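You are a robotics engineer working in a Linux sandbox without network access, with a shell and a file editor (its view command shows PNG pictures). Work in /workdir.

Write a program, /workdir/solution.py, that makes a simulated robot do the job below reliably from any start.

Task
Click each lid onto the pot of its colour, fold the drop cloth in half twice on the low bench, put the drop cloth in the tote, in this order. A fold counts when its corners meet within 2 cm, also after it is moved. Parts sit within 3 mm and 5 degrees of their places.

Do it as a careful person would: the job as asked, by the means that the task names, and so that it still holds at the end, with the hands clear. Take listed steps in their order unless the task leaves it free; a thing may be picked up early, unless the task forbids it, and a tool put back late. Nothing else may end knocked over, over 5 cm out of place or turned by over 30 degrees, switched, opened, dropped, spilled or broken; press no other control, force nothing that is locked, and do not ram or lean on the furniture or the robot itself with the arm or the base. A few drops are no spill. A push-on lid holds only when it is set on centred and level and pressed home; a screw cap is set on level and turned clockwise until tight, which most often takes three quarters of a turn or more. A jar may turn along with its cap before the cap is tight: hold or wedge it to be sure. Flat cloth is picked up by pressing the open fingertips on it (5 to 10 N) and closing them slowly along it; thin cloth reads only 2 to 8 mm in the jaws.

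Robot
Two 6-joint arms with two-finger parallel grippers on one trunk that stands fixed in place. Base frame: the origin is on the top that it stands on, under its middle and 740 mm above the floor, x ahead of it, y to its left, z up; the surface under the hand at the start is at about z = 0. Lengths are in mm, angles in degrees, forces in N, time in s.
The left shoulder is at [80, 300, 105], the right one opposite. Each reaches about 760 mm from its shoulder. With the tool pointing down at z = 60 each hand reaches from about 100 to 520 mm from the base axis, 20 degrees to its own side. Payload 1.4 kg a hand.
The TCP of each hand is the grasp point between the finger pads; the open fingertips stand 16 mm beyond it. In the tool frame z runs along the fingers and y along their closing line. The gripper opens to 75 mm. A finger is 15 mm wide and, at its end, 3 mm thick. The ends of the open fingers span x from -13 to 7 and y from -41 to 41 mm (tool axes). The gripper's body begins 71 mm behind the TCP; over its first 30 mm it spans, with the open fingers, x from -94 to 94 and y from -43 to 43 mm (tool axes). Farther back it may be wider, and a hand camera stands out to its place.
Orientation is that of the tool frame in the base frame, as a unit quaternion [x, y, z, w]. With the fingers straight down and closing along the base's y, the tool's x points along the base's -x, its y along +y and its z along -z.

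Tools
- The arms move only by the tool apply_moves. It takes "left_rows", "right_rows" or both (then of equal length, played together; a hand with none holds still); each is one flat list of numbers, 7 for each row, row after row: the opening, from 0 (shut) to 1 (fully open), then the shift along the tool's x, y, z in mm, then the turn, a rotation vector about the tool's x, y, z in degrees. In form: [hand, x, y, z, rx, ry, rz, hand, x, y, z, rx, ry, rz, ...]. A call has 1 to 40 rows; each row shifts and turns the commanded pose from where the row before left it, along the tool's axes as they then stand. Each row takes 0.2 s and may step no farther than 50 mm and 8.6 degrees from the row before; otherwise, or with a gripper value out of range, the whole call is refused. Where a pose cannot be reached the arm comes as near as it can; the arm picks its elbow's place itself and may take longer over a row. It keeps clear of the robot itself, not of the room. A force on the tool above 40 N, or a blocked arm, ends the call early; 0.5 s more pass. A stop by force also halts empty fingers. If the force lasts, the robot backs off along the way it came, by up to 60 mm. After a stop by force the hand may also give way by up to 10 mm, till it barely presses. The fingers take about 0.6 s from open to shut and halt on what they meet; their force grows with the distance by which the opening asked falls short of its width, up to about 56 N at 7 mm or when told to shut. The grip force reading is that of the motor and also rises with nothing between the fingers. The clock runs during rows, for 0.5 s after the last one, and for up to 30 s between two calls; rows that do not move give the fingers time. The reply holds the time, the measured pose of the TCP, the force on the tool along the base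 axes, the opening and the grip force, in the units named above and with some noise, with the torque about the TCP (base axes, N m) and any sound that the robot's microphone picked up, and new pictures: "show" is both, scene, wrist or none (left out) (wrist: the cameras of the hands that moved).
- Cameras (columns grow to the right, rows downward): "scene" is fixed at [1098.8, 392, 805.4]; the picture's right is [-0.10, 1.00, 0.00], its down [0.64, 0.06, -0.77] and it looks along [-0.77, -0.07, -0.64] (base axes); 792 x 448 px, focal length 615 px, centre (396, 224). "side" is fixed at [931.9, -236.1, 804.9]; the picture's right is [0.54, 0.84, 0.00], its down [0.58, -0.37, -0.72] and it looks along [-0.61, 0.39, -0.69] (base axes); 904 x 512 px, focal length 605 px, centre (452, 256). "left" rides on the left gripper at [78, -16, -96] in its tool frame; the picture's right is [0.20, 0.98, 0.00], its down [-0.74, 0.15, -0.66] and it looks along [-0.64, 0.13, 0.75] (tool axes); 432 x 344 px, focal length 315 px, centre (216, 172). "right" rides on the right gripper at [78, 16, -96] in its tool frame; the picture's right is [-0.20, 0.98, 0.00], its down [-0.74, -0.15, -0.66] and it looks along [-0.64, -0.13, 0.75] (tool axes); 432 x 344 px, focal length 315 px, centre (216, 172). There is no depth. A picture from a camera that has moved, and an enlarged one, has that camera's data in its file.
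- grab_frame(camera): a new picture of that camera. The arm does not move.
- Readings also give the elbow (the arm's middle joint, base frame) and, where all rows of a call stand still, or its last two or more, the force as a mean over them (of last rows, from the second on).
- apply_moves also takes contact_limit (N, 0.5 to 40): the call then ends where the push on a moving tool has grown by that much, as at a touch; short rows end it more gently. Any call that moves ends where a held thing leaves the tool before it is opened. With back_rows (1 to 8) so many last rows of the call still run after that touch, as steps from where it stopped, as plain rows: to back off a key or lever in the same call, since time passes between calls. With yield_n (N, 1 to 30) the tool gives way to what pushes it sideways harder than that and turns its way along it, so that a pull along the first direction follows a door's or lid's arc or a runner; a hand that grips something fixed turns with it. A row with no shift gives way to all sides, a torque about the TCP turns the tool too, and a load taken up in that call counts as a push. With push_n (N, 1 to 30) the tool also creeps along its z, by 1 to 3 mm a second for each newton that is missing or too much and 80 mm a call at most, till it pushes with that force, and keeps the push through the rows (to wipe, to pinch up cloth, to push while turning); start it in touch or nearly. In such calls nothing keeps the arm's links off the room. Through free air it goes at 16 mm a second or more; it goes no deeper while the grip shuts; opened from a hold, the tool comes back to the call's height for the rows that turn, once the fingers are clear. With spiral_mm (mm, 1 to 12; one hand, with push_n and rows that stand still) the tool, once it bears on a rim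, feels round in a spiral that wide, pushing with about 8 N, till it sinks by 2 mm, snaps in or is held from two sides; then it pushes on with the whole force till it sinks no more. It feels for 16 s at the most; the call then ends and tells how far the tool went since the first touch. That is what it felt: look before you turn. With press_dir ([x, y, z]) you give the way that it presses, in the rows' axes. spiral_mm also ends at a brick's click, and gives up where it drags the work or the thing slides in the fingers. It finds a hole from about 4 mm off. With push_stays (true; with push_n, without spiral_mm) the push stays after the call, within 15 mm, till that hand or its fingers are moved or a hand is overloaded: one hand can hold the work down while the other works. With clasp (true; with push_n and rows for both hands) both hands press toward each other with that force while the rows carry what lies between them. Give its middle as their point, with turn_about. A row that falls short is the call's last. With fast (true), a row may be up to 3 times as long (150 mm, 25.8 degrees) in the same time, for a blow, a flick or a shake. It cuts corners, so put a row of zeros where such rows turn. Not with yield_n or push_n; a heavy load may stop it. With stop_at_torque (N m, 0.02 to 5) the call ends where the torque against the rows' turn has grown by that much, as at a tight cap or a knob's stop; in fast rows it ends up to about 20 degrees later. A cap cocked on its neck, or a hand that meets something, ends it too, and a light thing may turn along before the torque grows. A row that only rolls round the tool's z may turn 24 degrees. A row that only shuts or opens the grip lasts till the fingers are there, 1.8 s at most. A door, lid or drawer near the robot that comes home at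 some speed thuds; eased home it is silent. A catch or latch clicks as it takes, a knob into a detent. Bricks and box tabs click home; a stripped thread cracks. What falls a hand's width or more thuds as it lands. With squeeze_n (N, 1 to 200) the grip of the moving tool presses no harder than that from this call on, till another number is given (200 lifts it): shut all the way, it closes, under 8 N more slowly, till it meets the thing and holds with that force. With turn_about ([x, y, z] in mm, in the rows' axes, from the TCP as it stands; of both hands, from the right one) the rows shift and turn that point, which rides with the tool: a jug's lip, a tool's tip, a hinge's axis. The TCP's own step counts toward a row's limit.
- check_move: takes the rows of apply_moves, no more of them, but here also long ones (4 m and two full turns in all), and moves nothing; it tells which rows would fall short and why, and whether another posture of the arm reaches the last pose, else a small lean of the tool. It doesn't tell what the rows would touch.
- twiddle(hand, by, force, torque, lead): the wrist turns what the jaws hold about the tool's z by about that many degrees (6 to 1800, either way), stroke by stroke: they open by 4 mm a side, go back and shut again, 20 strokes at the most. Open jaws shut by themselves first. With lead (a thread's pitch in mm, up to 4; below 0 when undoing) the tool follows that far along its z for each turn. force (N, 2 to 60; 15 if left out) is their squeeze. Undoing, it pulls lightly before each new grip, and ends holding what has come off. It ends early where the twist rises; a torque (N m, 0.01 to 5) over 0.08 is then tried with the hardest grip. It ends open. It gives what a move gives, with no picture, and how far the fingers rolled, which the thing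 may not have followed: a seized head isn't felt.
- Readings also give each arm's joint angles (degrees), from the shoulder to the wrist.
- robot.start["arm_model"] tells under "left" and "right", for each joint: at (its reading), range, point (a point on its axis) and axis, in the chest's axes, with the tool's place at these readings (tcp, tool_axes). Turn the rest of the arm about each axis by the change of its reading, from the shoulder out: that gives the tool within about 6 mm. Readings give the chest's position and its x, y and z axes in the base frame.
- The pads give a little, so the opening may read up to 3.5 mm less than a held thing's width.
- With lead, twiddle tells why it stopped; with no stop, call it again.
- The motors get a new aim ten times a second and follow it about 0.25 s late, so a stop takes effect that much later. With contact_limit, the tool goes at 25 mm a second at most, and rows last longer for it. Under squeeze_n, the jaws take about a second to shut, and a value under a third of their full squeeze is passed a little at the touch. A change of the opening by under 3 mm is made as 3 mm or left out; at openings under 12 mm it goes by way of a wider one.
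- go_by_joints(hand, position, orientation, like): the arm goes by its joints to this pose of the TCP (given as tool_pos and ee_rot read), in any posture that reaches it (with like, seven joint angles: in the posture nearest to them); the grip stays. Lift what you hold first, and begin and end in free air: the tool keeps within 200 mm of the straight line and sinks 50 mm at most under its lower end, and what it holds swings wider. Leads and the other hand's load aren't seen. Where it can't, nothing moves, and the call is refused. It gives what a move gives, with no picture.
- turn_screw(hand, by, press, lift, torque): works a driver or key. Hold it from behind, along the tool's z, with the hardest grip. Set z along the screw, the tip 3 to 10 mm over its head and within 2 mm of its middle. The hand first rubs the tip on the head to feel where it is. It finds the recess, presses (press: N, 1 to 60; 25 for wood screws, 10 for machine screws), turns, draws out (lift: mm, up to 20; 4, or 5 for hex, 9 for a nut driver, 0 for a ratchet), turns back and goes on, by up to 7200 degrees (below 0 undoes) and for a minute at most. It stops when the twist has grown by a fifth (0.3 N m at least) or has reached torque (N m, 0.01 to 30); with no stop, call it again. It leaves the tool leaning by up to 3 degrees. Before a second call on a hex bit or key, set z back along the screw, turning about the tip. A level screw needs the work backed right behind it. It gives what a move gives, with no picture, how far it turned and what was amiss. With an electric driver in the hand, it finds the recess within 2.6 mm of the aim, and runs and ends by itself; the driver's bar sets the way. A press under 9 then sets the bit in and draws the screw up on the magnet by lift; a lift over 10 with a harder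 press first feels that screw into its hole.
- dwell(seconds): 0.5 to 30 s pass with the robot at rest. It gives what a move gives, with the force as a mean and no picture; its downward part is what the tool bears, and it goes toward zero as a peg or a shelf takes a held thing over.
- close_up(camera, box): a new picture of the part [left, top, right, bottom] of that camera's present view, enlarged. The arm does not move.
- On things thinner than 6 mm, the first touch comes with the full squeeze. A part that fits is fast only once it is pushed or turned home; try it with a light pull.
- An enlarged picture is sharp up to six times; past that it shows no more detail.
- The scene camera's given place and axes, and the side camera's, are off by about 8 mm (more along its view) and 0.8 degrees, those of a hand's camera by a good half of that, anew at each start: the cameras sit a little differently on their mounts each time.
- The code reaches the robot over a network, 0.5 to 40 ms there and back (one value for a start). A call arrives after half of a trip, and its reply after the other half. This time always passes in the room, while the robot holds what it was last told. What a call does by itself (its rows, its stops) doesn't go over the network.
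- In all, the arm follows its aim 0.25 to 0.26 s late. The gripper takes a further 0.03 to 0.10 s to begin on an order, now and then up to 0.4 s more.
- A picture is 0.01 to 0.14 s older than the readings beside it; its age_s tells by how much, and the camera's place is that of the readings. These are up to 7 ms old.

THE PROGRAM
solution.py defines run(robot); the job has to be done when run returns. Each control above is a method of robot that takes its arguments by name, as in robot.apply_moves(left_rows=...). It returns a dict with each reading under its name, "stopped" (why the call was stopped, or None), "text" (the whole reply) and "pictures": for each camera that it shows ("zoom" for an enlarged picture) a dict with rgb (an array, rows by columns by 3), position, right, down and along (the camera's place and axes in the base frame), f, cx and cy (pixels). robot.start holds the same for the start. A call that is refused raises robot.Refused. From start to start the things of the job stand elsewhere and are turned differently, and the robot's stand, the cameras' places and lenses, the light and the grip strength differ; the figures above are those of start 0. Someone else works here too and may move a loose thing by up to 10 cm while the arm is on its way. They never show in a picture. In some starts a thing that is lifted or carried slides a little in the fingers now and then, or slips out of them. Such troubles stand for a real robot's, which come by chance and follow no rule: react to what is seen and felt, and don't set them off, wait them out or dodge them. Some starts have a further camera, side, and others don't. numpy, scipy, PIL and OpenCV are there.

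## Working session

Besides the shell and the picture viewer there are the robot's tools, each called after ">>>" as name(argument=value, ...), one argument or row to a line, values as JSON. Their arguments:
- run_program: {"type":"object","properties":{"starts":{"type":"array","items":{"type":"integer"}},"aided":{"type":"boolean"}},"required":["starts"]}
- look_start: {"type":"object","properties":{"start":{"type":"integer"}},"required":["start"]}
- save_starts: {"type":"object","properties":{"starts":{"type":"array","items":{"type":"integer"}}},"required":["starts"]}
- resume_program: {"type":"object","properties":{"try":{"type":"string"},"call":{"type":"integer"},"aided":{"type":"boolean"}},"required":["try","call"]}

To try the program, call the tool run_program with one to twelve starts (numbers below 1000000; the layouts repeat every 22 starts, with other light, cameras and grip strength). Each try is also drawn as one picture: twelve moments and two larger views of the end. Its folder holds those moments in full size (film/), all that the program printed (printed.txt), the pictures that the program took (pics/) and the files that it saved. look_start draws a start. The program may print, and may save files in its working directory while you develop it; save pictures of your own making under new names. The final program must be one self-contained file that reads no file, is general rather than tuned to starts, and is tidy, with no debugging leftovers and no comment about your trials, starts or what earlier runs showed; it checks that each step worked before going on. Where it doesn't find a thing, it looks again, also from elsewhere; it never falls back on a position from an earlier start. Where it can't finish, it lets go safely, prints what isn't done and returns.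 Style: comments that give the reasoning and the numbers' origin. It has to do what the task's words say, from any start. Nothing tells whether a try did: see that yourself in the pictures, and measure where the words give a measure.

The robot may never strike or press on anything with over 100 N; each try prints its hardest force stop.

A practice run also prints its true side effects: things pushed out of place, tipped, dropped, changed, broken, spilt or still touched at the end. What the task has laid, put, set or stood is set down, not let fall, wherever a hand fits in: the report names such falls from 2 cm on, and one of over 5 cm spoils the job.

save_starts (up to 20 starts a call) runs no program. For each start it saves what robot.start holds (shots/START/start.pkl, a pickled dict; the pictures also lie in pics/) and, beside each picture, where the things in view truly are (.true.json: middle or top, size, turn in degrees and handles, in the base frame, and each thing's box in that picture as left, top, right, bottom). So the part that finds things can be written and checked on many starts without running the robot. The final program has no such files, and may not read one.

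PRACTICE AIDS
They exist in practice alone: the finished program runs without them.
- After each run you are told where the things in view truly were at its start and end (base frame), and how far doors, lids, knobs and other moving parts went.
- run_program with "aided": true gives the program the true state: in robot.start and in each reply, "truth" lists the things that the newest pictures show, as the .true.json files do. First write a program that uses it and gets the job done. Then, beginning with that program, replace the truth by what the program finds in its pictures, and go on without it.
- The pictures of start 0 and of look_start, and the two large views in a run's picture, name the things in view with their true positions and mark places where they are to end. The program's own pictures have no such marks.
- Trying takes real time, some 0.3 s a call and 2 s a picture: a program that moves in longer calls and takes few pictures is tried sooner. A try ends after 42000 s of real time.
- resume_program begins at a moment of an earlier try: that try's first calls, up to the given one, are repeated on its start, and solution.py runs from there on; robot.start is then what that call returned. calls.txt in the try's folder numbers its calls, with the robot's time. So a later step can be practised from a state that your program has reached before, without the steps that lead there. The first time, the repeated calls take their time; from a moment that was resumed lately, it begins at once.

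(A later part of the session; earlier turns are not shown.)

```bash
cd /workdir; python3 dev/gaps.py 085_start19 085_start15 085_start1 085_start14; grep -v ': carry' runs/085_start19/notes.txt | sed -E "s/sides \[[^]]*\]//; s/, /,/g" | cut -c1-200 | tail -120
```

```text
== 085_start19
  nipped    t=436 0-3  99 1-2 130 | 0-1 346 2-3 312 0-2 338 1-3 357 [[447,300,17],[327,-25,15],[220,49,11],[354,331,2]]
  placed    t=466 0-3  29 1-2  24 | 0-1 347 2-3 314 0-2 331 1-3 332 [[381,374,1],[236,58,3],[255,68,15],[394,350,12]]
  folded    t=469 0-3   8 1-2  13 | 0-1 347 2-3 337 0-2 343 1-3 341 [[381,374,1],[236,58,3],[242,60,15],[383,366,3]]
  patted    t=481 0-3   8 1-2   3 | 0-1 351 2-3 343 0-2 349 1-3 344 [[381,374,1],[232,56,2],[234,57,4],[383,366,3]]
  side 221  t=522 0-3   7 1-2  10 | 0-1 292 2-3 290 0-2 297 1-3 285 [[376,354,1],[280,81,40],[282,76,49],[377,347,3]]
  dragged   t=525 0-3   8 1-2   9 | 0-1 304 2-3 303 0-2 309 1-3 297 [[317,235,1],[233,19,198],[237,18,207],[318,227,3]]
  placed    t=548 0-3   8 1-2   8 | 0-1  37 2-3  33 0-2  40 1-3  30 [[319,245,1],[328,216,23],[331,220,30],[320,237,3]]
  folded    t=559 0-3   8 1-2  17 | 0-1  27 2-3  13 0-2  16 1-3  20 [[319,245,1],[332,223,12],[325,239,15],[320,237,3]]
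  patted    t=570 0-3   3 1-2  21 | 0-1  27 2-3   9 0-2   9 1-3  26 [[319,245,1],[332,223,11],[324,243,9],[317,243,2]]
  scooped   t=595 0-3   3 1-2  21 | 0-1  26 2-3   9 0-2   9 1-3  25 [[330,246,1],[340,223,10],[333,243,9],[327,244,2]]
  stow 1    t=598 0-3   3 1-2  20 | 0-1  25 2-3   9 0-2   8 1-3  25 [[329,249,1],[342,229,11],[332,247,9],[326,247,2]]
  stow 2    t=602 0-3   2 1-2  22 | 0-1  27 2-3   8 0-2   8 1-3  27 [[297,274,1],[322,280,12],[300,276,9],[298,272,2]]
  stow 3    t=604 0-3   2 1-2  22 | 0-1  28 2-3   8 0-2   9 1-3  27 [[301,322,1],[325,329,15],[304,323,10],[302,320,2]]
  stow 4    t=606 0-3   4 1-2  22 | 0-1  25 2-3   9 0-2  10 1-3  22 [[303,385,36],[325,376,45],[303,378,44],[305,386,40]]
  stow 5    t=608 0-3   4 1-2  20 | 0-1  16 2-3   6 0-2   9 1-3  20 [[296,473,5],[310,469,13],[290,475,12],[292,475,6]]
  stow 6    t=610 0-3   3 1-2  21 | 0-1  17 2-3   6 0-2   9 1-3  19 [[297,559,5],[309,550,13],[292,563,12],[295,562,6]]
  stowed    t=618 0-3   3 1-2  21 | 0-1  17 2-3   6 0-2   9 1-3  19 [[297,559,5],[309,550,13],[292,563,12],[295,562,6]]
== 085_start15
  nipped    t=498 0-3 141 1-2 179 | 0-1 307 2-3 332 0-2 351 1-3 362 [[226,173,1],[305,470,2],[477,419,5],[353,111,4]]
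  placed    t=528 0-3  45 1-2  34 | 0-1 312 2-3 349 0-2 332 1-3 333 [[262,177,4],[347,478,15],[327,503,1],[217,171,3]]
  folded    t=530 0-3  21 1-2  18 | 0-1 337 2-3 349 0-2 349 1-3 338 [[239,165,4],[338,488,3],[327,503,1],[218,171,3]]
  patted    t=542 0-3  17 1-2  17 | 0-1 342 2-3 349 0-2 354 1-3 338 [[220,160,2],[332,484,3],[323,499,1],[206,170,3]]
  side 233  t=601 0-3  20 1-2  17 | 0-1 289 2-3 294 0-2 303 1-3 281 [[270,176,37],[326,458,3],[318,473,1],[254,188,36]]
  dragged   t=604 0-3 142 1-2  16 | 0-1 213 2-3 311 0-2 228 1-3 300 [[281,144,69],[290,347,3],[283,362,1],[214,128,194]]
  placed    t=630 0-3 192 1-2  16 | 0-1 205 2-3  37 0-2 222 1-3  23 [[415,184,3],[286,344,3],[277,358,1],[289,329,21]]
  folded    t=640 0-3 191 1-2  16 | 0-1 205 2-3  32 0-2 222 1-3  17 [[415,184,3],[287,345,3],[277,358,1],[291,330,10]]
  patted    t=649 0-3 192 1-2  15 | 0-1 208 2-3  32 0-2 223 1-3  18 [[415,184,3],[285,347,3],[276,359,1],[290,330,8]]
  scooped   t=677 0-3 187 1-2  12 | 0-1 205 2-3  37 0-2 214 1-3  24 [[413,182,3],[294,350,3],[296,362,1],[293,326,9]]
  stow 1    t=679 0-3 189 1-2  13 | 0-1 205 2-3  36 0-2 215 1-3  23 [[448,209,4],[304,356,3],[304,369,1],[305,333,9]]
  stow 2    t=683 0-3 186 1-2  12 | 0-1 205 2-3  40 0-2 213 1-3  28 [[453,488,27],[262,417,4],[251,423,3],[287,405,9]]
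  stow 3    t=685 0-3 185 1-2  12 | 0-1 204 2-3  44 0-2 213 1-3  31 [[465,524,33],[264,501,6],[254,509,6],[287,479,9]]
  stow 4    t=687 0-3 186 1-2  12 | 0-1 198 2-3  68 0-2 205 1-3  56 [[467,558,67],[270,578,55],[264,587,61],[288,541,17]]
  stow 5    t=690 0-3 186 1-2  12 | 0-1 199 2-3  76 0-2 202 1-3  64 [[491,616,7],[300,672,5],[300,684,5],[305,609,19]]
  stow 6    t=692 0-3 188 1-2  10 | 0-1 201 2-3  82 0-2 203 1-3  71 [[502,626,7],[354,763,5],[360,772,5],[327,697,9]]
  stowed    t=699 0-3 188 1-2  10 | 0-1 201 2-3  82 0-2 203 1-3  71 [[502,626,7],[354,763,5],[360,772,5],[327,697,9]]
== 085_start1
   215: TROUBLE no corner of the cloth lies flat 
  nipped    t=572 0-3 152 1-2 157 | 0-1 309 2-3 323 0-2 348 1-3 355 [[241,-55,18],[422,-305,2],[551,-214,5],[357,44,17]]
  placed    t=605 0-3  35 1-2  33 | 0-1 310 2-3 343 0-2 328 1-3 327 [[282,-50,26],[451,-310,11],[437,-339,1],[257,-46,1]]
  folded    t=608 0-3  26 1-2  18 | 0-1 334 2-3 343 0-2 340 1-3 339 [[265,-46,21],[449,-325,3],[437,-339,1],[249,-51,1]]
  patted    t=620 0-3  10 1-2  18 | 0-1 336 2-3 345 0-2 345 1-3 337 [[253,-48,7],[446,-324,3],[437,-340,1],[246,-52,1]]
  side 231  t=660 0-3  14 1-2  18 | 0-1 278 2-3 289 0-2 290 1-3 277 [[297,-60,42],[435,-299,3],[428,-316,1],[297,-59,28]]
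  dragged   t=664 0-3  13 1-2  17 | 0-1 294 2-3 299 0-2 303 1-3 289 [[245,-13,198],[358,-202,3],[352,-218,1],[245,-8,185]]
  placed    t=689 0-3  14 1-2  17 | 0-1  24 2-3  36 0-2  36 1-3  20 [[360,-204,24],[362,-215,2],[357,-232,1],[362,-197,11]]
  folded    t=694 0-3  27 1-2  20 | 0-1  15 2-3  34 0-2  10 1-3  17 [[362,-226,8],[361,-211,3],[356,-231,1],[359,-200,16]]
  patted    t=704 0-3  20 1-2  20 | 0-1  15 2-3  27 0-2   9 1-3  17 [[360,-228,7],[359,-213,3],[355,-233,1],[354,-213,20]]
  scooped   t=728 0-3  23 1-2  20 | 0-1  16 2-3  28 0-2   8 1-3  17 [[363,-222,6],[362,-206,3],[357,-226,1],[356,-204,19]]
  stow 1    t=730 0-3  23 1-2  21 | 0-1  16 2-3  29 0-2   9 1-3  17 [[396,-179,6],[390,-164,3],[391,-185,1],[385,-163,20]]
  stow 2    t=732 0-3  23 1-2  21 | 0-1  16 2-3  29 0-2  10 1-3  18 [[416,-117,6],[407,-104,2],[411,-125,1],[403,-104,20]]
  stow 3    t=734 0-3  23 1-2  21 | 0-1  15 2-3  30 0-2  10 1-3  18 [[398,-48,6],[392,-34,2],[392,-55,1],[387,-32,20]]
  stow 4    t=737 0-3  24 1-2  20 | 0-1  17 2-3  29 0-2  17 1-3  24 [[469,95,12],[457,106,6],[459,86,1],[451,96,28]]
  stow 5    t=740 0-3  21 1-2  13 | 0-1  31 2-3  46 0-2  42 1-3  38 [[467,212,15],[450,211,41],[438,212,46],[462,232,11]]
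  stow 6    t=742 0-3 139 1-2  15 | 0-1  17 2-3 146 0-2  17 1-3 133 [[397,167,28],[397,175,12],[383,171,18],[498,262,14]]
  stowed    t=750 0-3 140 1-2  15 | 0-1  17 2-3 147 0-2  17 1-3 133 [[397,167,28],[397,175,12],[383,171,18],[498,263,13]]
== 085_start14
   168: TROUBLE no corner of the cloth lies flat 
  nipped    t=680 0-3 110 1-2 138 | 0-1 311 2-3 313 0-2 339 1-3 331 [[268,-27,18],[418,-299,2],[539,-231,4],[363,28,2]]
  placed    t=713 0-3  27 1-2  29 | 0-1 317 2-3 337 0-2 336 1-3 319 [[294,-34,27],[437,-317,8],[424,-343,1],[286,-35,1]]
  folded    t=717 0-3  19 1-2  13 | 0-1 339 2-3 337 0-2 349 1-3 326 [[271,-31,10],[428,-332,3],[425,-345,1],[287,-37,1]]
  patted    t=729 0-3  19 1-2  15 | 0-1 339 2-3 338 0-2 351 1-3 326 [[269,-31,7],[428,-331,3],[425,-346,1],[286,-37,1]]
  side 227  t=772 0-3  13 1-2  14 | 0-1 281 2-3 297 0-2 294 1-3 284 [[314,-48,37],[412,-310,3],[411,-324,1],[315,-43,25]]
  dragged   t=777 0-3  13 1-2  13 | 0-1 285 2-3 293 0-2 295 1-3 283 [[264,1,197],[355,-188,3],[355,-201,1],[268,9,187]]
  placed    t=804 0-3  13 1-2   6 | 0-1  32 2-3  38 0-2  38 1-3  31 [[364,-181,23],[361,-206,3],[359,-212,1],[372,-178,12]]
  folded    t=810 0-3  34 1-2   6 | 0-1  17 2-3  39 0-2  17 1-3  34 [[373,-212,12],[359,-206,3],[360,-212,1],[374,-178,16]]
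  patted    t=820 0-3  23 1-2   4 | 0-1  16 2-3  26 0-2  15 1-3  23 [[373,-215,8],[358,-209,3],[360,-212,1],[370,-193,16]]
  scooped   t=845 0-3  26 1-2   4 | 0-1  16 2-3  28 0-2  14 1-3  24 [[377,-210,8],[363,-204,3],[365,-208,1],[371,-185,16]]
  stow 1    t=847 0-3  27 1-2   5 | 0-1  16 2-3  28 0-2  14 1-3  24 [[406,-169,7],[390,-166,3],[393,-170,1],[394,-146,16]]
  stow 2    t=849 0-3  28 1-2   4 | 0-1  18 2-3  29 0-2  16 1-3  25 [[428,-103,6],[410,-104,3],[413,-107,1],[412,-82,16]]
  stow 3    t=851 0-3  27 1-2   4 | 0-1  17 2-3  30 0-2  16 1-3  26 [[428,-28,7],[411,-30,3],[414,-33,1],[413,-7,16]]
  stow 4    t=854 0-3  29 1-2  14 | 0-1  15 2-3  34 0-2  18 1-3  19 [[477,229,14],[463,227,21],[473,221,30],[448,234,10]]
  stow 5    t=856 0-3  28 1-2  16 | 0-1  18 2-3  39 0-2  25 1-3  25 [[491,232,23],[474,233,30],[474,217,35],[471,248,10]]
  stow 6    t=859 0-3  47 1-2   2 | 0-1 114 2-3 136 0-2 115 1-3 134 [[511,231,37],[417,166,28],[417,164,29],[502,269,10]]
  stowed    t=867 0-3  47 1-2   2 | 0-1 116 2-3 137 0-2 117 1-3 135 [[512,231,36],[416,166,28],[416,164,29],[502,269,10]]
158: ## flaps t=279 [[413,266,7],[244,-44,1],[527,-169,105],[532,134,60]]  [('l',3,8,1.9,'F'),('r',2,4,1.5,'N')]
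163: corners left [386.5 206.6   0. ] [Corner([413.4 268.4] in -76 angle 92 straight 1.00 hems [3. 3.])]
166: close [Corner([414.5 268.8] in -77 angle 89 straight 0.96 hems [3. 3.])]
166: pinch left Corner([414.5 268.8] in -77 angle 89 straight 0.96 hems [3. 3.]) yaw 14.00 lean 10.00
170: pressed [-3.3  0.6 -4.3] [1.9,0.7,8.2] level -1.76
172: shut [-1.7 -5.8 -3.4] 1.90 55.70
172: landed [-20.  68.   1.] True
173: shake left [109,87]
173: shake right [109,109]
183: shake left [109,87]
183: shake right [109,109]
186: ## span 587 t=326 [[363,485,546],[238,334,288],[376,-49,549],[267,128,280]]  [('l',0,14,1.5,'F'),('r',2,9,1.5,'N')]
186: frame [350.  118.1   0. ] -10.00 cost 14.56
189: ## hang t=331 [[290,383,273],[222,130,46],[198,-134,453],[246,-53,116]]  [('l',0,16,1.5,'F'),('r',2,6,1.5,'N')]
193: ## flaps t=337 [[525,338,85],[277,139,3],[540,-199,108],[342,-73,1]]  [('l',0,17,1.5,'F'),('r',2,5,1.5,'N')]
198: corners right [325.4 122.4   0. ] [Corner([274.7 145.2] in -5 angle 90 straight 1.00 hems [2.9 3. ])]
201: close [Corner([272.  147.1] in -6 angle 89 straight 1.00 hems [3. 3.])]
201: pinch right Corner([272.  147.1] in -6 angle 89 straight 1.00 hems [3. 3.]) yaw 85.27 lean 20.00
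205: pressed [-0.  -1.2  2. ] [-1.1,-2.0,12.4] level -2.12
207: shut [5.1 0.3 3.6] 1.90 59.50
207: landed [-81.8  15.1   1. ] True
208: shake left [109,110]
208: shake right [109,109]
213: shake left [109,110]
213: shake right [109,109]
216: ## span 324 t=377 [[369,284,547],[358,1,543],[416,-40,62],[420,308,72]]  [('l',0,17,1.5,'F'),('r',1,17,1.5,'F')]
219: ## hang t=380 [[276,382,509],[154,88,500],[178,75,13],[325,385,33]]  [('l',0,21,1.5,'F'),('r',1,17,1.5,'F')]
220: look back right 16.82 0.67 150 10 -35
222: look back left 34.25 0.00 60 0 45
224: ## half t=387 [[598,227,254],[465,-45,243],[209,39,1],[361,361,1]]  [('l',0,18,1.5,'F'),('r',1,16,1.5,'F')]
224: fit 17.41 2 [200.1  52.1   0. ] [2.7 1.3 0. ] -26.00
227: stack 0.88 Corner([364.2 366.6] in -74 angle 90 straight 0.00 hems [3. 3.]) expected [353.5 366.7   1. ]
227: lower left [353.5 366.7   1. ] Corner([364.2 366.6] in -74 angle 90 straight 0.00 hems [3. 3.])
228: stack 0.85 Corner([202.3  45.7] in 22 angle 90 straight 0.00 hems [3. 3.]) expected [200.1  52.1   1. ]
228: lower right [200.1  52.1   1. ] Corner([202.3  45.7] in 22 angle 90 straight 0.00 hems [3. 3.])
228: strain 1.41 planned 0.50
233: ## put t=400 [[468,303,18],[342,-21,15],[208,39,1],[361,361,1]]  []
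237: pat left [15.  -3.5 -2.8] [-0.3,-1.0,4.7]
239: pat right [17.5 -2.1  3.9] [1.6,2.0,7.4]
245: stack 0.91 Corner([202.4  45.9] in 21 angle 90 straight 0.00 hems [3. 3.]) expected [202.3  45.7   1. ]
245: pinch right Corner([202.4  45.9] in 21 angle 90 straight 0.00 hems [3. 3.]) yaw -248.43 lean 10.00
248: pressed [-1.  -0.7  2.2] [-0.1,-0.2,10.1] level -1.52
250: shut [5.1 1.4 3.4] 1.90 58.90
253: stack 0.85 Corner([349.4 355. ] in -70 angle 90 straight 0.00 hems [3. 3.]) expected [364.2 366.6   1. ]
253: pinch left Corner([349.4 355. ] in -70 angle 90 straight 0.00 hems [3. 3.]) yaw 16.49 lean 10.00
256: pressed [-3.1 -1.  -3.7] [0.3,0.2,9.4] level -1.95
258: shut [-1.  -8.7 -3.2] 1.90 58.80
260: ## nipped t=436 [[447,300,17],[327,-25,15],[220,49,11],[354,331,2]]  [('l',3,6,1.9,'F'),('r',2,7,1.9,'F')]
264: ## hang t=443 [[336,402,43],[173,96,21],[150,92,504],[286,367,499]]  [('l',3,8,1.9,'F'),('r',2,11,1.5,'F')]
265: look back right 15.71 0.70 150 10 -35
267: look back left 34.25 0.00 60 0 45
269: ## half t=450 [[387,372,1],[238,58,3],[472,-46,238],[601,217,245]]  [('l',3,6,1.9,'F'),('r',2,10,1.5,'F')]
269: fit 14.73 2 [227.2  69.9   0. ] [1.1 2.3 0. ] -27.00
272: stack 0.86 Corner([388.7 377. ] in -69 angle 90 straight 0.00 hems [3. 3.]) expected [382.6 374.8   1. ]
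272: lower left [382.6 374.8   1. ] Corner([388.7 377. ] in -69 angle 90 straight 0.00 hems [3. 3.])
273: stack 0.92 Corner([230.1  61.3] in 21 angle 90 straight 0.00 hems [3. 3.]) expected [227.2  69.9   1. ]
273: lower right [227.2  69.9   1. ] Corner([230.1  61.3] in 21 angle 90 straight 0.00 hems [3. 3.])
273: strain 8.19 planned 5.20
275: placed left [-1.3 -1.1 -0.1] yaw off -0.65 inset [24.  -3.9  0. ] lower Corner([388.7 377. ] in -69 angle 90 straight 0.00 hems [3. 3.])
278: placed right [-0.4  2.1  0.2] yaw off -0.57 inset [24.  -0.6  0. ] lower Corner([230.1  61.3] in 21 angle 90 straight 0.00 hems [3. 3.])
280: ## placed t=466 [[381,374,1],[236,58,3],[255,68,15],[394,350,12]]  [('l',3,4,1.9,'F'),('r',2,8,1.5,'F')]
284: ## folded t=469 [[381,374,1],[236,58,3],[242,60,15],[383,366,3]]  []
288: pat left [14.9 -2.8 -1. ] [0.5,0.9,3.6]
290: pat right [18.5 -2.8  4.8] [2.3,1.2,5.9]
295: ## patted t=481 [[381,374,1],[232,56,2],[234,57,4],[383,366,3]]  []
302: stack 0.85 Corner([232.3  49.5] in 23 angle 90 straight 0.00 hems [3.  2.8]) expected [230.1  61.3   1. ]
302: pinch left Corner([232.3  49.5] in 23 angle 90 straight 0.00 hems [3.  2.8]) yaw -71.67 lean 10.00
306: pressed [ 0.3 -0.5 -1.7] [-0.2,0.2,6.5] level 4.13
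308: shut [ 4.   0.6 -0.8] 1.90 58.90
310: behind 8.285671 of 980
314: stack 0.82 Corner([428.  -54.1] in 108 angle 90 straight 0.00 hems [1.4 3. ]) expected [449.9 -49.2   1. ]
314: pinch right Corner([428.  -54.1] in 108 angle 90 straight 0.00 hems [1.4 3. ]) yaw 18.33 lean 10.00
318: pressed [ 1.1  1.1 -0.3] [-3.7,-1.4,5.4] level 4.26
320: shut [0.1 4.7 1.1] 2.20 59.00
322: ## side 221 t=522 [[376,354,1],[280,81,40],[282,76,49],[377,347,3]]  [('l',1,12,1.9,'r'),('r',2,188,2.2,'r')]
322: turn (array([393.6,-69.9,193.3]),array([238.6, 12.3,193.3]),0.25) gap 34.61 [array([12.,18.,24.]),array([30.,24.,36.])]
325: ## dragged t=525 [[317,235,1],[233,19,198],[237,18,207],[318,227,3]]  [('l',1,9,1.9,'r'),('r',2,179,2.2,'r')]
325: turn (array([426.4, -8. ,115. ]),array([271.3, 74.1,115. ]),0.55) gap 29.29 [array([18.]),array([36.])]
326: turn (array([449.8, 36.2, 62. ]),array([294.8,118.3, 62. ]),0.85) gap 35.86 [array([12.]),array([30.])]
328: stack 0.62 Corner([335.9 241.4] in 270 angle 90 straight 0.00 hems [2.9 3. ]) expected [321.2 217.4   1. ]
329: stack 0.45 Corner([528.3 103.9] in 181 angle 90 straight 0.00 hems [0.  0.9]) expected [516.9 113.8   1. ]
331: ## creep t=532 [[317,235,1],[286,119,71],[288,121,79],[318,227,3]]  [('l',1,12,1.9,'r'),('r',2,185,2.2,'r')]
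331: turn (array([478.5, 86.6, 38. ]),array([323.5,168.7, 38. ]),1) gap 32.48 [array([18.]),array([18.])]
333: stack 0.70 Corner([331.8 239.5] in 273 angle 90 straight 0.00 hems [3. 3.]) expected [335.9 241.4   1. ]
334: stack 0.87 Corner([530.3 123.9] in 198 angle 90 straight 0.00 hems [3.  0.7]) expected [531.6 137.7   1. ]
336: ## creep t=536 [[317,235,1],[316,168,49],[319,171,57],[318,227,3]]  [('l',1,12,1.9,'r'),('r',2,182,2.2,'r')]
336: turn (array([485.1, 96.4, 28. ]),array([330.1,178.6, 28. ]),1) gap 31.93 [array([18.]),array([24.])]
338: stack 0.62 Corner([336.1 239.8] in 269 angle 90 straight 0.00 hems [1.7 3. ]) expected [333.2 233.5   1. ]
339: stack 0.90 Corner([533.4 126. ] in 198 angle 90 straight 0.00 hems [3.  0.3]) expected [528.9 129.9   1. ]
341: ## creep t=540 [[317,235,1],[321,178,37],[324,182,46],[318,227,3]]  [('l',1,12,1.9,'r'),('r',1,186,2.2,'r')]
341: turn (array([498. ,114.5, 15. ]),array([335.5,215.8, 15. ]),1) gap 30.26 [array([24.]),array([30.])]
343: placed left [ 0.2 -0.8  0.3] yaw off 104.17 level -25.05
346: placed right [-0.   2.4 -0.3] yaw off 103.26 level 24.31
348: ## placed t=548 [[319,245,1],[328,216,23],[331,220,30],[320,237,3]]  [('l',1,13,1.9,'r'),('r',1,197,2.2,'r')]
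355: ## folded t=559 [[319,245,1],[332,223,12],[325,239,15],[320,237,3]]  []
359: pat left [14.6 -1.7  2.4] [-1.3,0.7,8.6]
364: ## patted t=570 [[319,245,1],[332,223,11],[324,243,9],[317,243,2]]  []
369: tote 1.00 [397.8 556.2  -0. ]
372: stack 0.90 Corner([540.6 146.1] in 202 angle 90 straight 0.00 hems [2.6 0.6]) expected [533.4 126.    1. ]
372: pinch left Corner([540.6 146.1] in 202 angle 90 straight 0.00 hems [2.6 0.6]) yaw 18.32 lean 15.00
377: pressed [ 0.7  1.  -5.1] [-3.6,1.3,6.0] level 0.20
379: shut [ 0.9  0.7 -3.8] 3.30 59.50
381: behind 0.0 of 13
383: ## scooped t=595 [[330,246,1],[340,223,10],[333,243,9],[327,244,2]]  [('l',1,165,3.0,'r')]
383: clear 55.59
386: ## stow 1 t=598 [[329,249,1],[342,229,11],[332,247,9],[326,247,2]]  [('l',1,186,3.0,'r')]
386: clear 32.92
389: ## stow 2 t=602 [[297,274,1],[322,280,12],[300,276,9],[298,272,2]]  [('l',1,186,2.6,'r')]
389: clear 15.50
392: ## stow 3 t=604 [[301,322,1],[325,329,15],[304,323,10],[302,320,2]]  [('l',1,190,2.6,'r')]
392: clear 38.25
395: ## stow 4 t=606 [[303,385,36],[325,376,45],[303,378,44],[305,386,40]]  [('l',1,202,2.6,'r')]
395: clear 30.17
398: ## stow 5 t=608 [[296,473,5],[310,469,13],[290,475,12],[292,475,6]]  [('l',1,206,2.6,'r')]
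398: clear 19.67
401: ## stow 6 t=610 [[297,559,5],[309,550,13],[292,563,12],[295,562,6]]  [('l',1,209,2.6,'r')]
403: rim 100 []
405: rim 100 []
412: ## stowed t=618 [[297,559,5],[309,550,13],[292,563,12],[295,562,6]]  []
414: rim 100 []
```

```bash
cd /workdir; cat dev/ks.py dev/kept.py dev/hc.py; grep LAB runs/059*/notes.txt; ls runs | tail -70 | tr '\n' ' '; cat runs/075*/notes.txt | grep -v ': carry' | cut -c1-200 | head -70
```

```text
"""ks.py RUN regex cols [width]: kept shots whose 'name tag H|F' matches; fixed ones cropped round the cloth"""
from kept import *
import re
cols=int(sys.argv[3]);W=int(sys.argv[4]) if len(sys.argv)>4 else 1700//cols
ims=[]
for s in shots(sys.argv[1]):
    t='%s %s %s'%(s.name,s.tag,'H' if s.hand else 'F')
    if not re.search(sys.argv[2],t): continue
    im=s.rgb
    if not s.hand and s.corners is not None:
        P=np.vstack([s.corners,[s.middle],2*np.array(s.middle)-s.corners]);u=s.pixel(P);c=(u.min(0)+u.max(0))/2;h=max(np.ptp(u[:,0])/2,np.ptp(u[:,1])/2/.8)+90/s.mm_per_pixel(P.mean(0));k=W/2/h
        im=cv2.warpAffine(im,np.array([[k,0,W/2-k*c[0]],[0,k,W*.4-k*c[1]]]),(W,int(W*.8)),flags=cv2.INTER_CUBIC)
    else: im=cv2.resize(im,(W,int(W*im.shape[0]/im.shape[1])),interpolation=cv2.INTER_AREA)[:int(W*.8)].copy()
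    ims.append(label(im,t[4:-2]))
print(len(ims));sheet(ims,cols,'/workdir/view/a.png')
import sys,glob,pickle,numpy as np,cv2
sys.path.insert(0,'/workdir/dev')
import lib
from cam import sheet
np.set_printoptions(precision=1,suppress=True,linewidth=170)
def shots(pat):
    out=[]
    for f in sorted(glob.glob('/workdir/runs/'+pat+'*/kept.pkl')):
        h=open(f,'rb')
        while True:
            try: d=pickle.load(h)
            except EOFError: break
            s=lib.Shot.__new__(lib.Shot);s.__dict__.update(d);s.size=np.array(s.rgb.shape[1::-1])
            s.hidden=np.unpackbits(d['hidden'])[:s.size.prod()].reshape(s.rgb.shape[:2]);s.name=f.split('/')[-2].replace('_start','/')+':%d'%s.call
            out.append(s)
    return out
def label(im,t): cv2.putText(im,t,(3,12),0,.42,(255,0,255),1);return im
"""hc.py RUN regex corner(s): crops of the fixed shots round true corners"""
from kept import *
import re
ims=[];W=int(sys.argv[4]) if len(sys.argv)>4 else 170
for s in shots(sys.argv[1]):
    t='%s %s %s'%(s.name,s.tag,'H' if s.hand else 'F')
    if not re.search(sys.argv[2],t) or s.corners is None: continue
    for j in map(int,sys.argv[3]):
        c=np.array(s.corners[j],float)
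        if not s.sees(c[None])[0]: continue
        u=s.pixel(c);k=W/130*s.mm_per_pixel(c)
        im=cv2.warpAffine(s.rgb,np.array([[k,0,W/2-k*u[0]],[0,k,W/2-k*u[1]]]),(W,W),flags=cv2.INTER_CUBIC)
        cv2.circle(im,(W//2,W//2),2,(255,0,0),-1)
        ims.append(label(im,'%s c%d z%d'%(t[4:-2],j,c[2])))
print(len(ims));sheet(ims[:60],1700//W,'/workdir/view/a.png')
19: LAB (0, 3) [32, 8, 4, 0, 8] o 2.40 [[0, 0, 0], [11, 2, 2]] [[4, 1, 7], [4, -1, 9]] [[2, 0, 6], [1, -2, 7]] [[-11, -1, 2], [-9, -6, 1]]
38: LAB (1, 2) [45, 8, 4, 0, 8] o 2.00 [[0, 0, 1], [-2, 16, 12]] [[1, -2, 5], [-15, 9, 22]] [[1, -1, 5], [-11, 16, 22]] [[-5, 0, 18], [-5, 21, 28]]
56: LAB (0, 3) [32, 8, 8, 14, 8] o 1.70 [[0, 0, 0], [0, -3, 0]] [[-1, 0, 0], [-1, -2, 2]] [[-38, 4, -49], [2, -3, 1]] [[-2, 0, 0], [4, -4, 2]]
74: LAB (0, 3) [45, 8, 4, 20, 10] o 2.70 [[0, 0, 0], [6, -4, 2]] [[1, 3, 1], [1, 0, 3]] [[1, 2, 0], [1, -1, 3]] [[4, 3, 13], [4, -7, 5]]
91: LAB (1, 2) [32, 8, 8, 14, 8] o 2.00 [[0, 0, 18], [-1, 21, 27]] [[-3, 0, 17], [-16, 9, 15]] [[-1, 2, 17], [-7, 16, 27]] [[-12, 6, 13], [-8, 15, 19]]
044_start6 044_start7 045_start4 046_start4 047_start4 048_start4 049_start4 050_start4 051_start4 052_start4 053_start4 054_start4 055_start4 056_start4 057_start4 058_start4 059_start4 060_start4 061_start4 062_start4 063_start4 064_start4 065_start4 066_start4 067_start4 068_start4 069_start4 070_start4 071_start4 072_start4 073_start4 074_start4 075_start4 076_start4 077_start4 078_start4 079_start0 079_start16 079_start17 079_start2 079_start20 079_start8 080_start16 080_start4 080_start8 081_start4 082_start4 083_start4 084_start0 084_start1 084_start10 084_start12 084_start13 084_start14 084_start19 084_start3 084_start6 084_start7 085_start0 085_start1 085_start10 085_start12 085_start13 085_start14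 085_start15 085_start19 085_start3 085_start5 085_start6 085_start7 0:    ! 1135.00 None ['taken']
0: [519.7 166.2   0. ] 60.15 251.89 1
1: angle 159.59
4: press [371.7 156.    0.3] [-0.8, -2.1, 14.3]
5: press [391.7 207.   -0.5] [-2.7, -1.0, 7.0]
7: ## tw t=1151 [[251, 173, 3], [242, 167, 9], [259, 171, 15], [249, 175, 1]] sides [12 18 17  3] []
7: MAX 18 xy 17
8: press [426.9 270.3   2.7] [3.4, -0.5, 8.5]
10: ## tw t=1156 [[289, 141, 3], [285, 130, 9], [299, 142, 15], [286, 141, 1]] sides [13 19 19  3] []
10: MAX 19 xy 18
14: ## twisted t=1161 [[289, 139, 3], [285, 128, 10], [298, 140, 15], [286, 139, 1]] sides [13 18 18  3] []
17: stack 0.83 Corner([487.7 353. ] in -136 angle 90 straight 0.00 hems [-0.1 -0.4]) expected [490.5 331.5   1. ]
17: pinch left Corner([487.7 353. ] in -136 angle 90 straight 0.00 hems [-0.1 -0.4]) yaw 54.13 lean 10.00
20: pressed [-4.  -1.  -4.7] [-0.3, -0.6, 5.8] level 1.26
22: shut [-9.9  0.8 -3.3] 4.10 54.70
24: behind 26.602568 of 490
26: ## scooped t=1177 [[292, 141, 3], [288, 130, 12], [301, 143, 15], [289, 141, 1]] sides [14 18 18  3] [('l', 2, 227, 4.1, 'r')]
26: MAX 19 xy 18
29: ## stow 1 t=1180 [[372, 220, 3], [376, 212, 18], [377, 227, 16], [369, 218, 1]] sides [17 15 19  4] [('l', 2, 236, 3.7, 'r')]
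29: MAX 19 xy 15
32: ## stow 2 t=1182 [[398, 339, 3], [404, 329, 5], [404, 344, 11], [395, 336, 1]] sides [11 16 15  4] [('l', 2, 242, 3.7, 'r')]
32: MAX 16 xy 15
35: ## stow 3 t=1185 [[344, 436, 63], [346, 427, 68], [354, 435, 78], [344, 436, 52]] sides [10 15 27 11] [('l', 2, 228, 3.7, 'r')]
35: MAX 28 xy 11
38: ## stow 4 t=1188 [[340, 513, 6], [340, 501, 10], [354, 502, 17], [341, 509, 5]] sides [12 15 19  4] [('l', 2, 251, 3.7, 'r')]
38: MAX 21 xy 18
41: ## stow 5 t=1190 [[339, 515, 6], [339, 503, 10], [352, 503, 17], [340, 511, 5]] sides [12 14 18  4] [('l', 0, 246, 3.7, 'r')]
41: MAX 21 xy 18
47: ## end t=1195 [[339, 515, 6], [339, 503, 10], [352, 504, 17], [340, 511, 5]] sides [12 14 18  4] []
47: MAX 20 xy 17
```

```bash
cd /workdir; cat src/e_lids.py | sed -n 95,248p; grep -n "def hand_shot" -A25 src/d_survey.py; grep -n "class HandShot" -A50 src/c_sight.py
```

```text
        for above in (18, 0):
            shot = self.look_closely(arm)
            seen = match_all(shot, [lid], 4, self.bodies)
            adjust(earlier + seen, [lid.pose])
            note('lid seen', quality(seen), lid.place, lid.pose.value[3:5] / DEG)
            if quality(seen) < 0.4:
                raise Trouble(f"the {lid.colour} lid is not where it was")
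            tip, tool = lid_grip(lid.place, lid.axes, yaw, lean)
            self.straight(arm, tip + above * lid.axes[:, 2] - tool @ TIP, tool, speed=45)
        self.settle(arm, tip, 2.5)
        held = HeldLid(lid, arm)
        self.set_jaws({arm: 0}, 5)
        self.wait(arm, 1)
        note('grip', arm.opening, arm.tip - tip)
        if not 43 < arm.opening < 53:
            raise Trouble(f"the fingers missed the {lid.colour} lid")
        return held

    def off_pot(self, arm, held, pot):
        """Looks, and gives the way from the lid's foot to the middle of the pot's rim."""
        shot = self.look_closely(arm, held)
        if arm.opening < 40 or not held.measure(shot):
            raise Trouble(f"the {held.colour} lid has slipped out")
        # The pot as this very picture shows it: what errors remain then cancel out.
        seen = Pot(pot.colour, pot.place, [0.5, 0.5, 0.2, 1e-4, 1e-4, 1e-4])
        others = [body for body in self.bodies if body is not pot] + [held]
        sightings = trace([shot], seen, others, 3)
        if sightings and sightings[0].visible > 20 and quality(sightings) < 0.3:
            raise Trouble(f"the {held.colour} pot is not where it was")
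        note('off pot', at_height(seen.place, RIM) - held.place, 'tilt', held.axes[:2, 2] / DEG, 'grip', held.grip[0])
        return at_height(seen.place, RIM) - held.place

    def dip(self, arm, depth):
        """Lowers the hand by the shoulder alone. That arc is nearly upright, and no other
        joint stirs in its friction."""
        step = depth / -arm.jacobian(arm.q, arm.tip)[2, 1]
        lead = np.sign(depth) * arm.friction(arm.q)[1]
        aim = arm.aim + np.eye(6)[1] * (step + lead - arm.lead[1])
        arm.lead[1] = lead
        self.send({arm: np.linspace(arm.aim, aim, 6)[1:]})

    def set_lid_on(self, arm, held, pot, yaw):
        """Centres the lid just above the rim and lets it down, till it drops over the rim."""
        for _ in range(5):
            for _ in range(6):
                shift = self.off_pot(arm, held, pot) + 3.5 * UP
                tilt = norm(held.axes[:2, 2])
                if tilt > 3.2 * DEG or norm(shift) > 7:
                    self.straight(arm, *held.level_at(held.place + shift + UP, yaw), speed=30)
                elif norm(shift[:2]) > 0.9 or abs(shift[2]) > 2.5:
                    self.settle(arm, arm.tip + shift * [1, 1, abs(shift[2]) > 1.5], 0.6)
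                else:
                    break
            self.dip(arm, 3.5 - shift[2] + SINK + 6)
            if self.off_pot(arm, held, pot)[2] > SINK / 2:
                return
            self.dip(arm, -SINK - 7)
        raise Trouble(f"the {held.colour} lid does not go over the rim")

    def press_home(self, arm, most):
        """Presses ever harder till the snap is heard."""
        rest, self.sounds = arm.aim, ""
        for force in range(6, most + 1, 4):
            if not self.bear(arm, -force * UP, rest):
                return "snap" in self.sounds
            if "snap" in self.sounds:
                break
        note('pressed', force, self.reply[arm.name + '_force'], self.sounds)
        self.bear(arm, 0 * UP, rest)
        return "snap" in self.sounds

    def lid_on_pot(self, arm, pot):
        """The lid as seen on its pot, or None if it does not sit there, centred and level."""
        lid = Lid(pot.colour, at_height(pot.place, RIM - SINK), [2, 2, 2, 3 * DEG, 3 * DEG, 1e-4])
        shot = self.look_closely(arm, None)
        sure = quality(lock_on(shot, [lid], [lid.pose], 6))
        off = lid.place - at_height(pot.place, RIM - SINK)
        note('on pot', sure, off, lid.pose.value[3:5] / DEG)
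        sits = norm(off[:2]) < 3 and abs(off[2]) < 3 and norm(lid.axes[:2, 2]) < 5 * DEG
        return lid if sure > 0.5 and sits else None

    def press_with_fingertips(self, arm, lid):
        """A push on the lid's middle levels it, which the rigid grip may have kept it from."""
        self.set_jaws({arm: 0}, 4)
        top, tool = lid.place + Lid.HEIGHT * UP, arm.pose[1]
        self.straight(arm, top + 6 * UP - tool @ TIP, speed=40)
        self.settle(arm, top + 4 * UP, 1.5)
        self.dip(arm, 10)
        snapped = self.press_home(arm, 34)
        self.dip(arm, -28)
        self.set_jaws({arm: LID_JAW}, 3)
        return snapped

    def fit_lid(self, colour, tried):
        if colour not in self.lids or colour not in self.pots:
            raise Trouble(f"the {colour} lid or its pot is not in sight")
        lid, pot = self.lids[colour], self.pots[colour]
        arm, lean, yaw, pot_yaw = self.plan_lid(lid, pot, tried)
        tried.append((arm, lean, yaw))
        note(colour, arm.name, lean / DEG, yaw / DEG, pot_yaw / DEG)
        self.park(square_round(self.board, 160, 40, 20), [self.other(arm)])
        try:
            held = self.pick_lid(arm, lid, yaw, lean)
            del self.lids[colour]
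            self.things = self.bodies
            self.carry_lid(arm, held, lid, pot, pot_yaw)
            snapped = self.press_home(arm, 26)
        finally:
            self.set_jaws({arm: LID_JAW}, 3)
            self.dip(arm, -np.clip(85 - arm.tip[2], 5, 70))
        lid = self.lid_on_pot(arm, pot)
        for _ in range(2):
            if lid and not snapped:
                snapped = self.press_with_fingertips(arm, lid)
                lid = self.lid_on_pot(arm, pot)
        if not snapped:
            raise Trouble(f"the {colour} lid has not snapped on")
        self.capped[colour] = lid or Lid(colour, at_height(pot.place, RIM - SINK), Lid.GIVE)
        self.things = self.bodies

    def carry_lid(self, arm, held, lid, pot, yaw):
        """Brings the lid onto its pot; if that fails, back down where it came from."""
        start = arm.pose
        above = RIM + 16
        lift = max(above + 25 * norm(lid.axes[:2, 2]) - lid.place[2], 12)
        raised = start[0] + lift * UP, start[1]

        def move(*poses):
            lines = [pose_line(a, b) for a, b in zip((arm.pose, *poses), poses)]
            self.follow({arm: np.vstack([arm.inverse(*line) for line in lines])}, 90)

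        try:
            move(raised, held.level_at(at_height(pot.place, above), yaw))
            self.set_lid_on(arm, held, pot, yaw)
        except Trouble:
            if arm.opening > 40:
                move((arm.pose[0] + 12 * UP, arm.pose[1]), raised, start)
            raise

    def fit_lids(self):
        """Gives what could not be done."""
        undone = []
        for colour in sorted(HUES, key=lambda c: norm(self.pots[c].place) if c in self.pots else 0):
            tried = []
            for tries_left in range(5, -1, -1):
                try:
                    self.fit_lid(colour, tried)
                    break
                except Trouble as trouble:
                    note('trouble:', trouble)
                    if not tries_left:
                        undone.append(str(trouble))
                    self.look_again(min(self.arms, key=lambda arm: norm(arm.base - self.board)))
        return undone
176:    def hand_shot(self, arm):
177-        """A row at rest lets the arm settle, and gives picture and readings together."""
178-        self.take(self.robot.apply_moves(**{arm.name + "_rows": [arm.grip] + [0.0] * 6},
179-                                         show="wrist"))
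180-        return HandShot(self.reply["pictures"][arm.name], arm, self.other(arm))
181-
182-    def blocked(self, arm, q, points):
183-        """The share of the fixed cameras' lines of sight to the points that the arm cuts."""
184-        centres, radii = arm.bulk(q)
185-        centres, radii = centres[..., radii > 12, None, :], radii[radii > 12, None]
186-        cut = []
187-        for wide in self.wide.values():
188-            rays = unit(points - wide.place)
189-            miss = norm(np.cross(centres - wide.place, rays))
190-            cut.append((miss < radii + 20).any(-2).mean(-1))
191-        return np.mean(cut, 0)
192-
193-    def park(self, points, arms=None):
194-        """Draws the arms in, out of the fixed cameras' way to these points."""
195-        for arm in arms or self.arms:
196-            yaws, postures = grid(np.arange(0, 121, 15) * arm.side, np.arange(3))
197-            bends = np.array([[-32, 12, -10], [-12, -8, -10], [15, -20, -10]])[postures]
198-            q = arm.true_angles(np.c_[yaws, bends, 0 * yaws, 0 * yaws] * DEG)
199-            q = np.vstack([arm.q, q[self.is_free(arm, q)]])
200-            cost = self.blocked(arm, q, points) + 0.012 * norm(q - arm.q)
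201-            cost += (arm.forward(q)[0][:, 2] < 135) | (q[:, 0] * arm.side < -5 * DEG)
90:class HandShot(Shot):
91-    # What the joints are off in one picture, beyond the arm's error model.
92-    PLAY = np.array([0.15, 0.06, 0.06, 0.08, 0.08, 0.08]) * DEG
93-
94-    def __init__(self, picture, arm, other):
95-        super().__init__(picture)
96-        self.arm, self.reading, self.slack = arm, arm.reading.copy(), arm.slack
97-        self.opening = arm.opening
98-        self.play = Unknown(self.PLAY)
99-        place, tool = arm.forward(arm.reading)
100-        self.mount = (self.told[0] + arm.drift - place) @ tool, self.told[1] @ tool
101-        self.update()
102-        centres, radii = arm.bulk(arm.q, arm.opening)
103-        self.hide(centres, radii + arm.blur, ARM_PARTS[-2:])
104-        centres, radii = other.bulk(other.q)
105-        self.hide(centres, radii + 12, ARM_PARTS)
106-
107-    def update(self):
108-        errors = self.arm.errors
109-        self.q = self.arm.true_angles(self.reading) - [self.slack, 0, 0, 0, 0, 0] + self.play.value
110-        points, axes, self.tool = self.arm.chain(self.q)
111-        self.tcp = points[6]
112-        self.place = self.tcp + self.tool @ (self.mount[0] + errors.value[12:15])
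113-        self.axes = self.mount[1] @ (self.tool @ from_rotvec(errors.value[15:18])).T
114-        joints = turns(axes, points[:6])
115-        self.twists = {self.play: joints, errors: np.hstack(
116-            [joints - shifts(self.arm.lever.T), joints * (self.reading - USUAL_POSTURE),
117-             shifts(self.tool.T), turns(self.tool.T, self.place), shifts(np.eye(3))])}
118-
119-
120-class Body:
121-    """A thing of one colour. Its pose is the middle of its foot and a rotation vector."""
122-
123-    def __init__(self, colour, place, give, yaw=0.0):
124-        self.colour, self.yaw = colour, yaw
125-        self.pose = Unknown(give, np.r_[place, 0, 0, 0])
126-
127-    @property
128-    def place(self):
129-        return self.pose.value[:3]
130-
131-    @property
132-    def axes(self):
133-        return from_rotvec(self.pose.value[3:]) @ turn(2, self.yaw)
134-
135-    @property
136-    def twists(self):
137-        return {self.pose: np.hstack([shifts(np.eye(3)), turns(np.eye(3), self.place)])}
138-
139-    def hides(self, points, eye):
140-        """Whether the thing, taken as an upright cylinder, is in the way to the eye."""
```

```bash
cd /workdir/dev; python3 ks.py 059 ' H' 4 432
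```

```text
20
```

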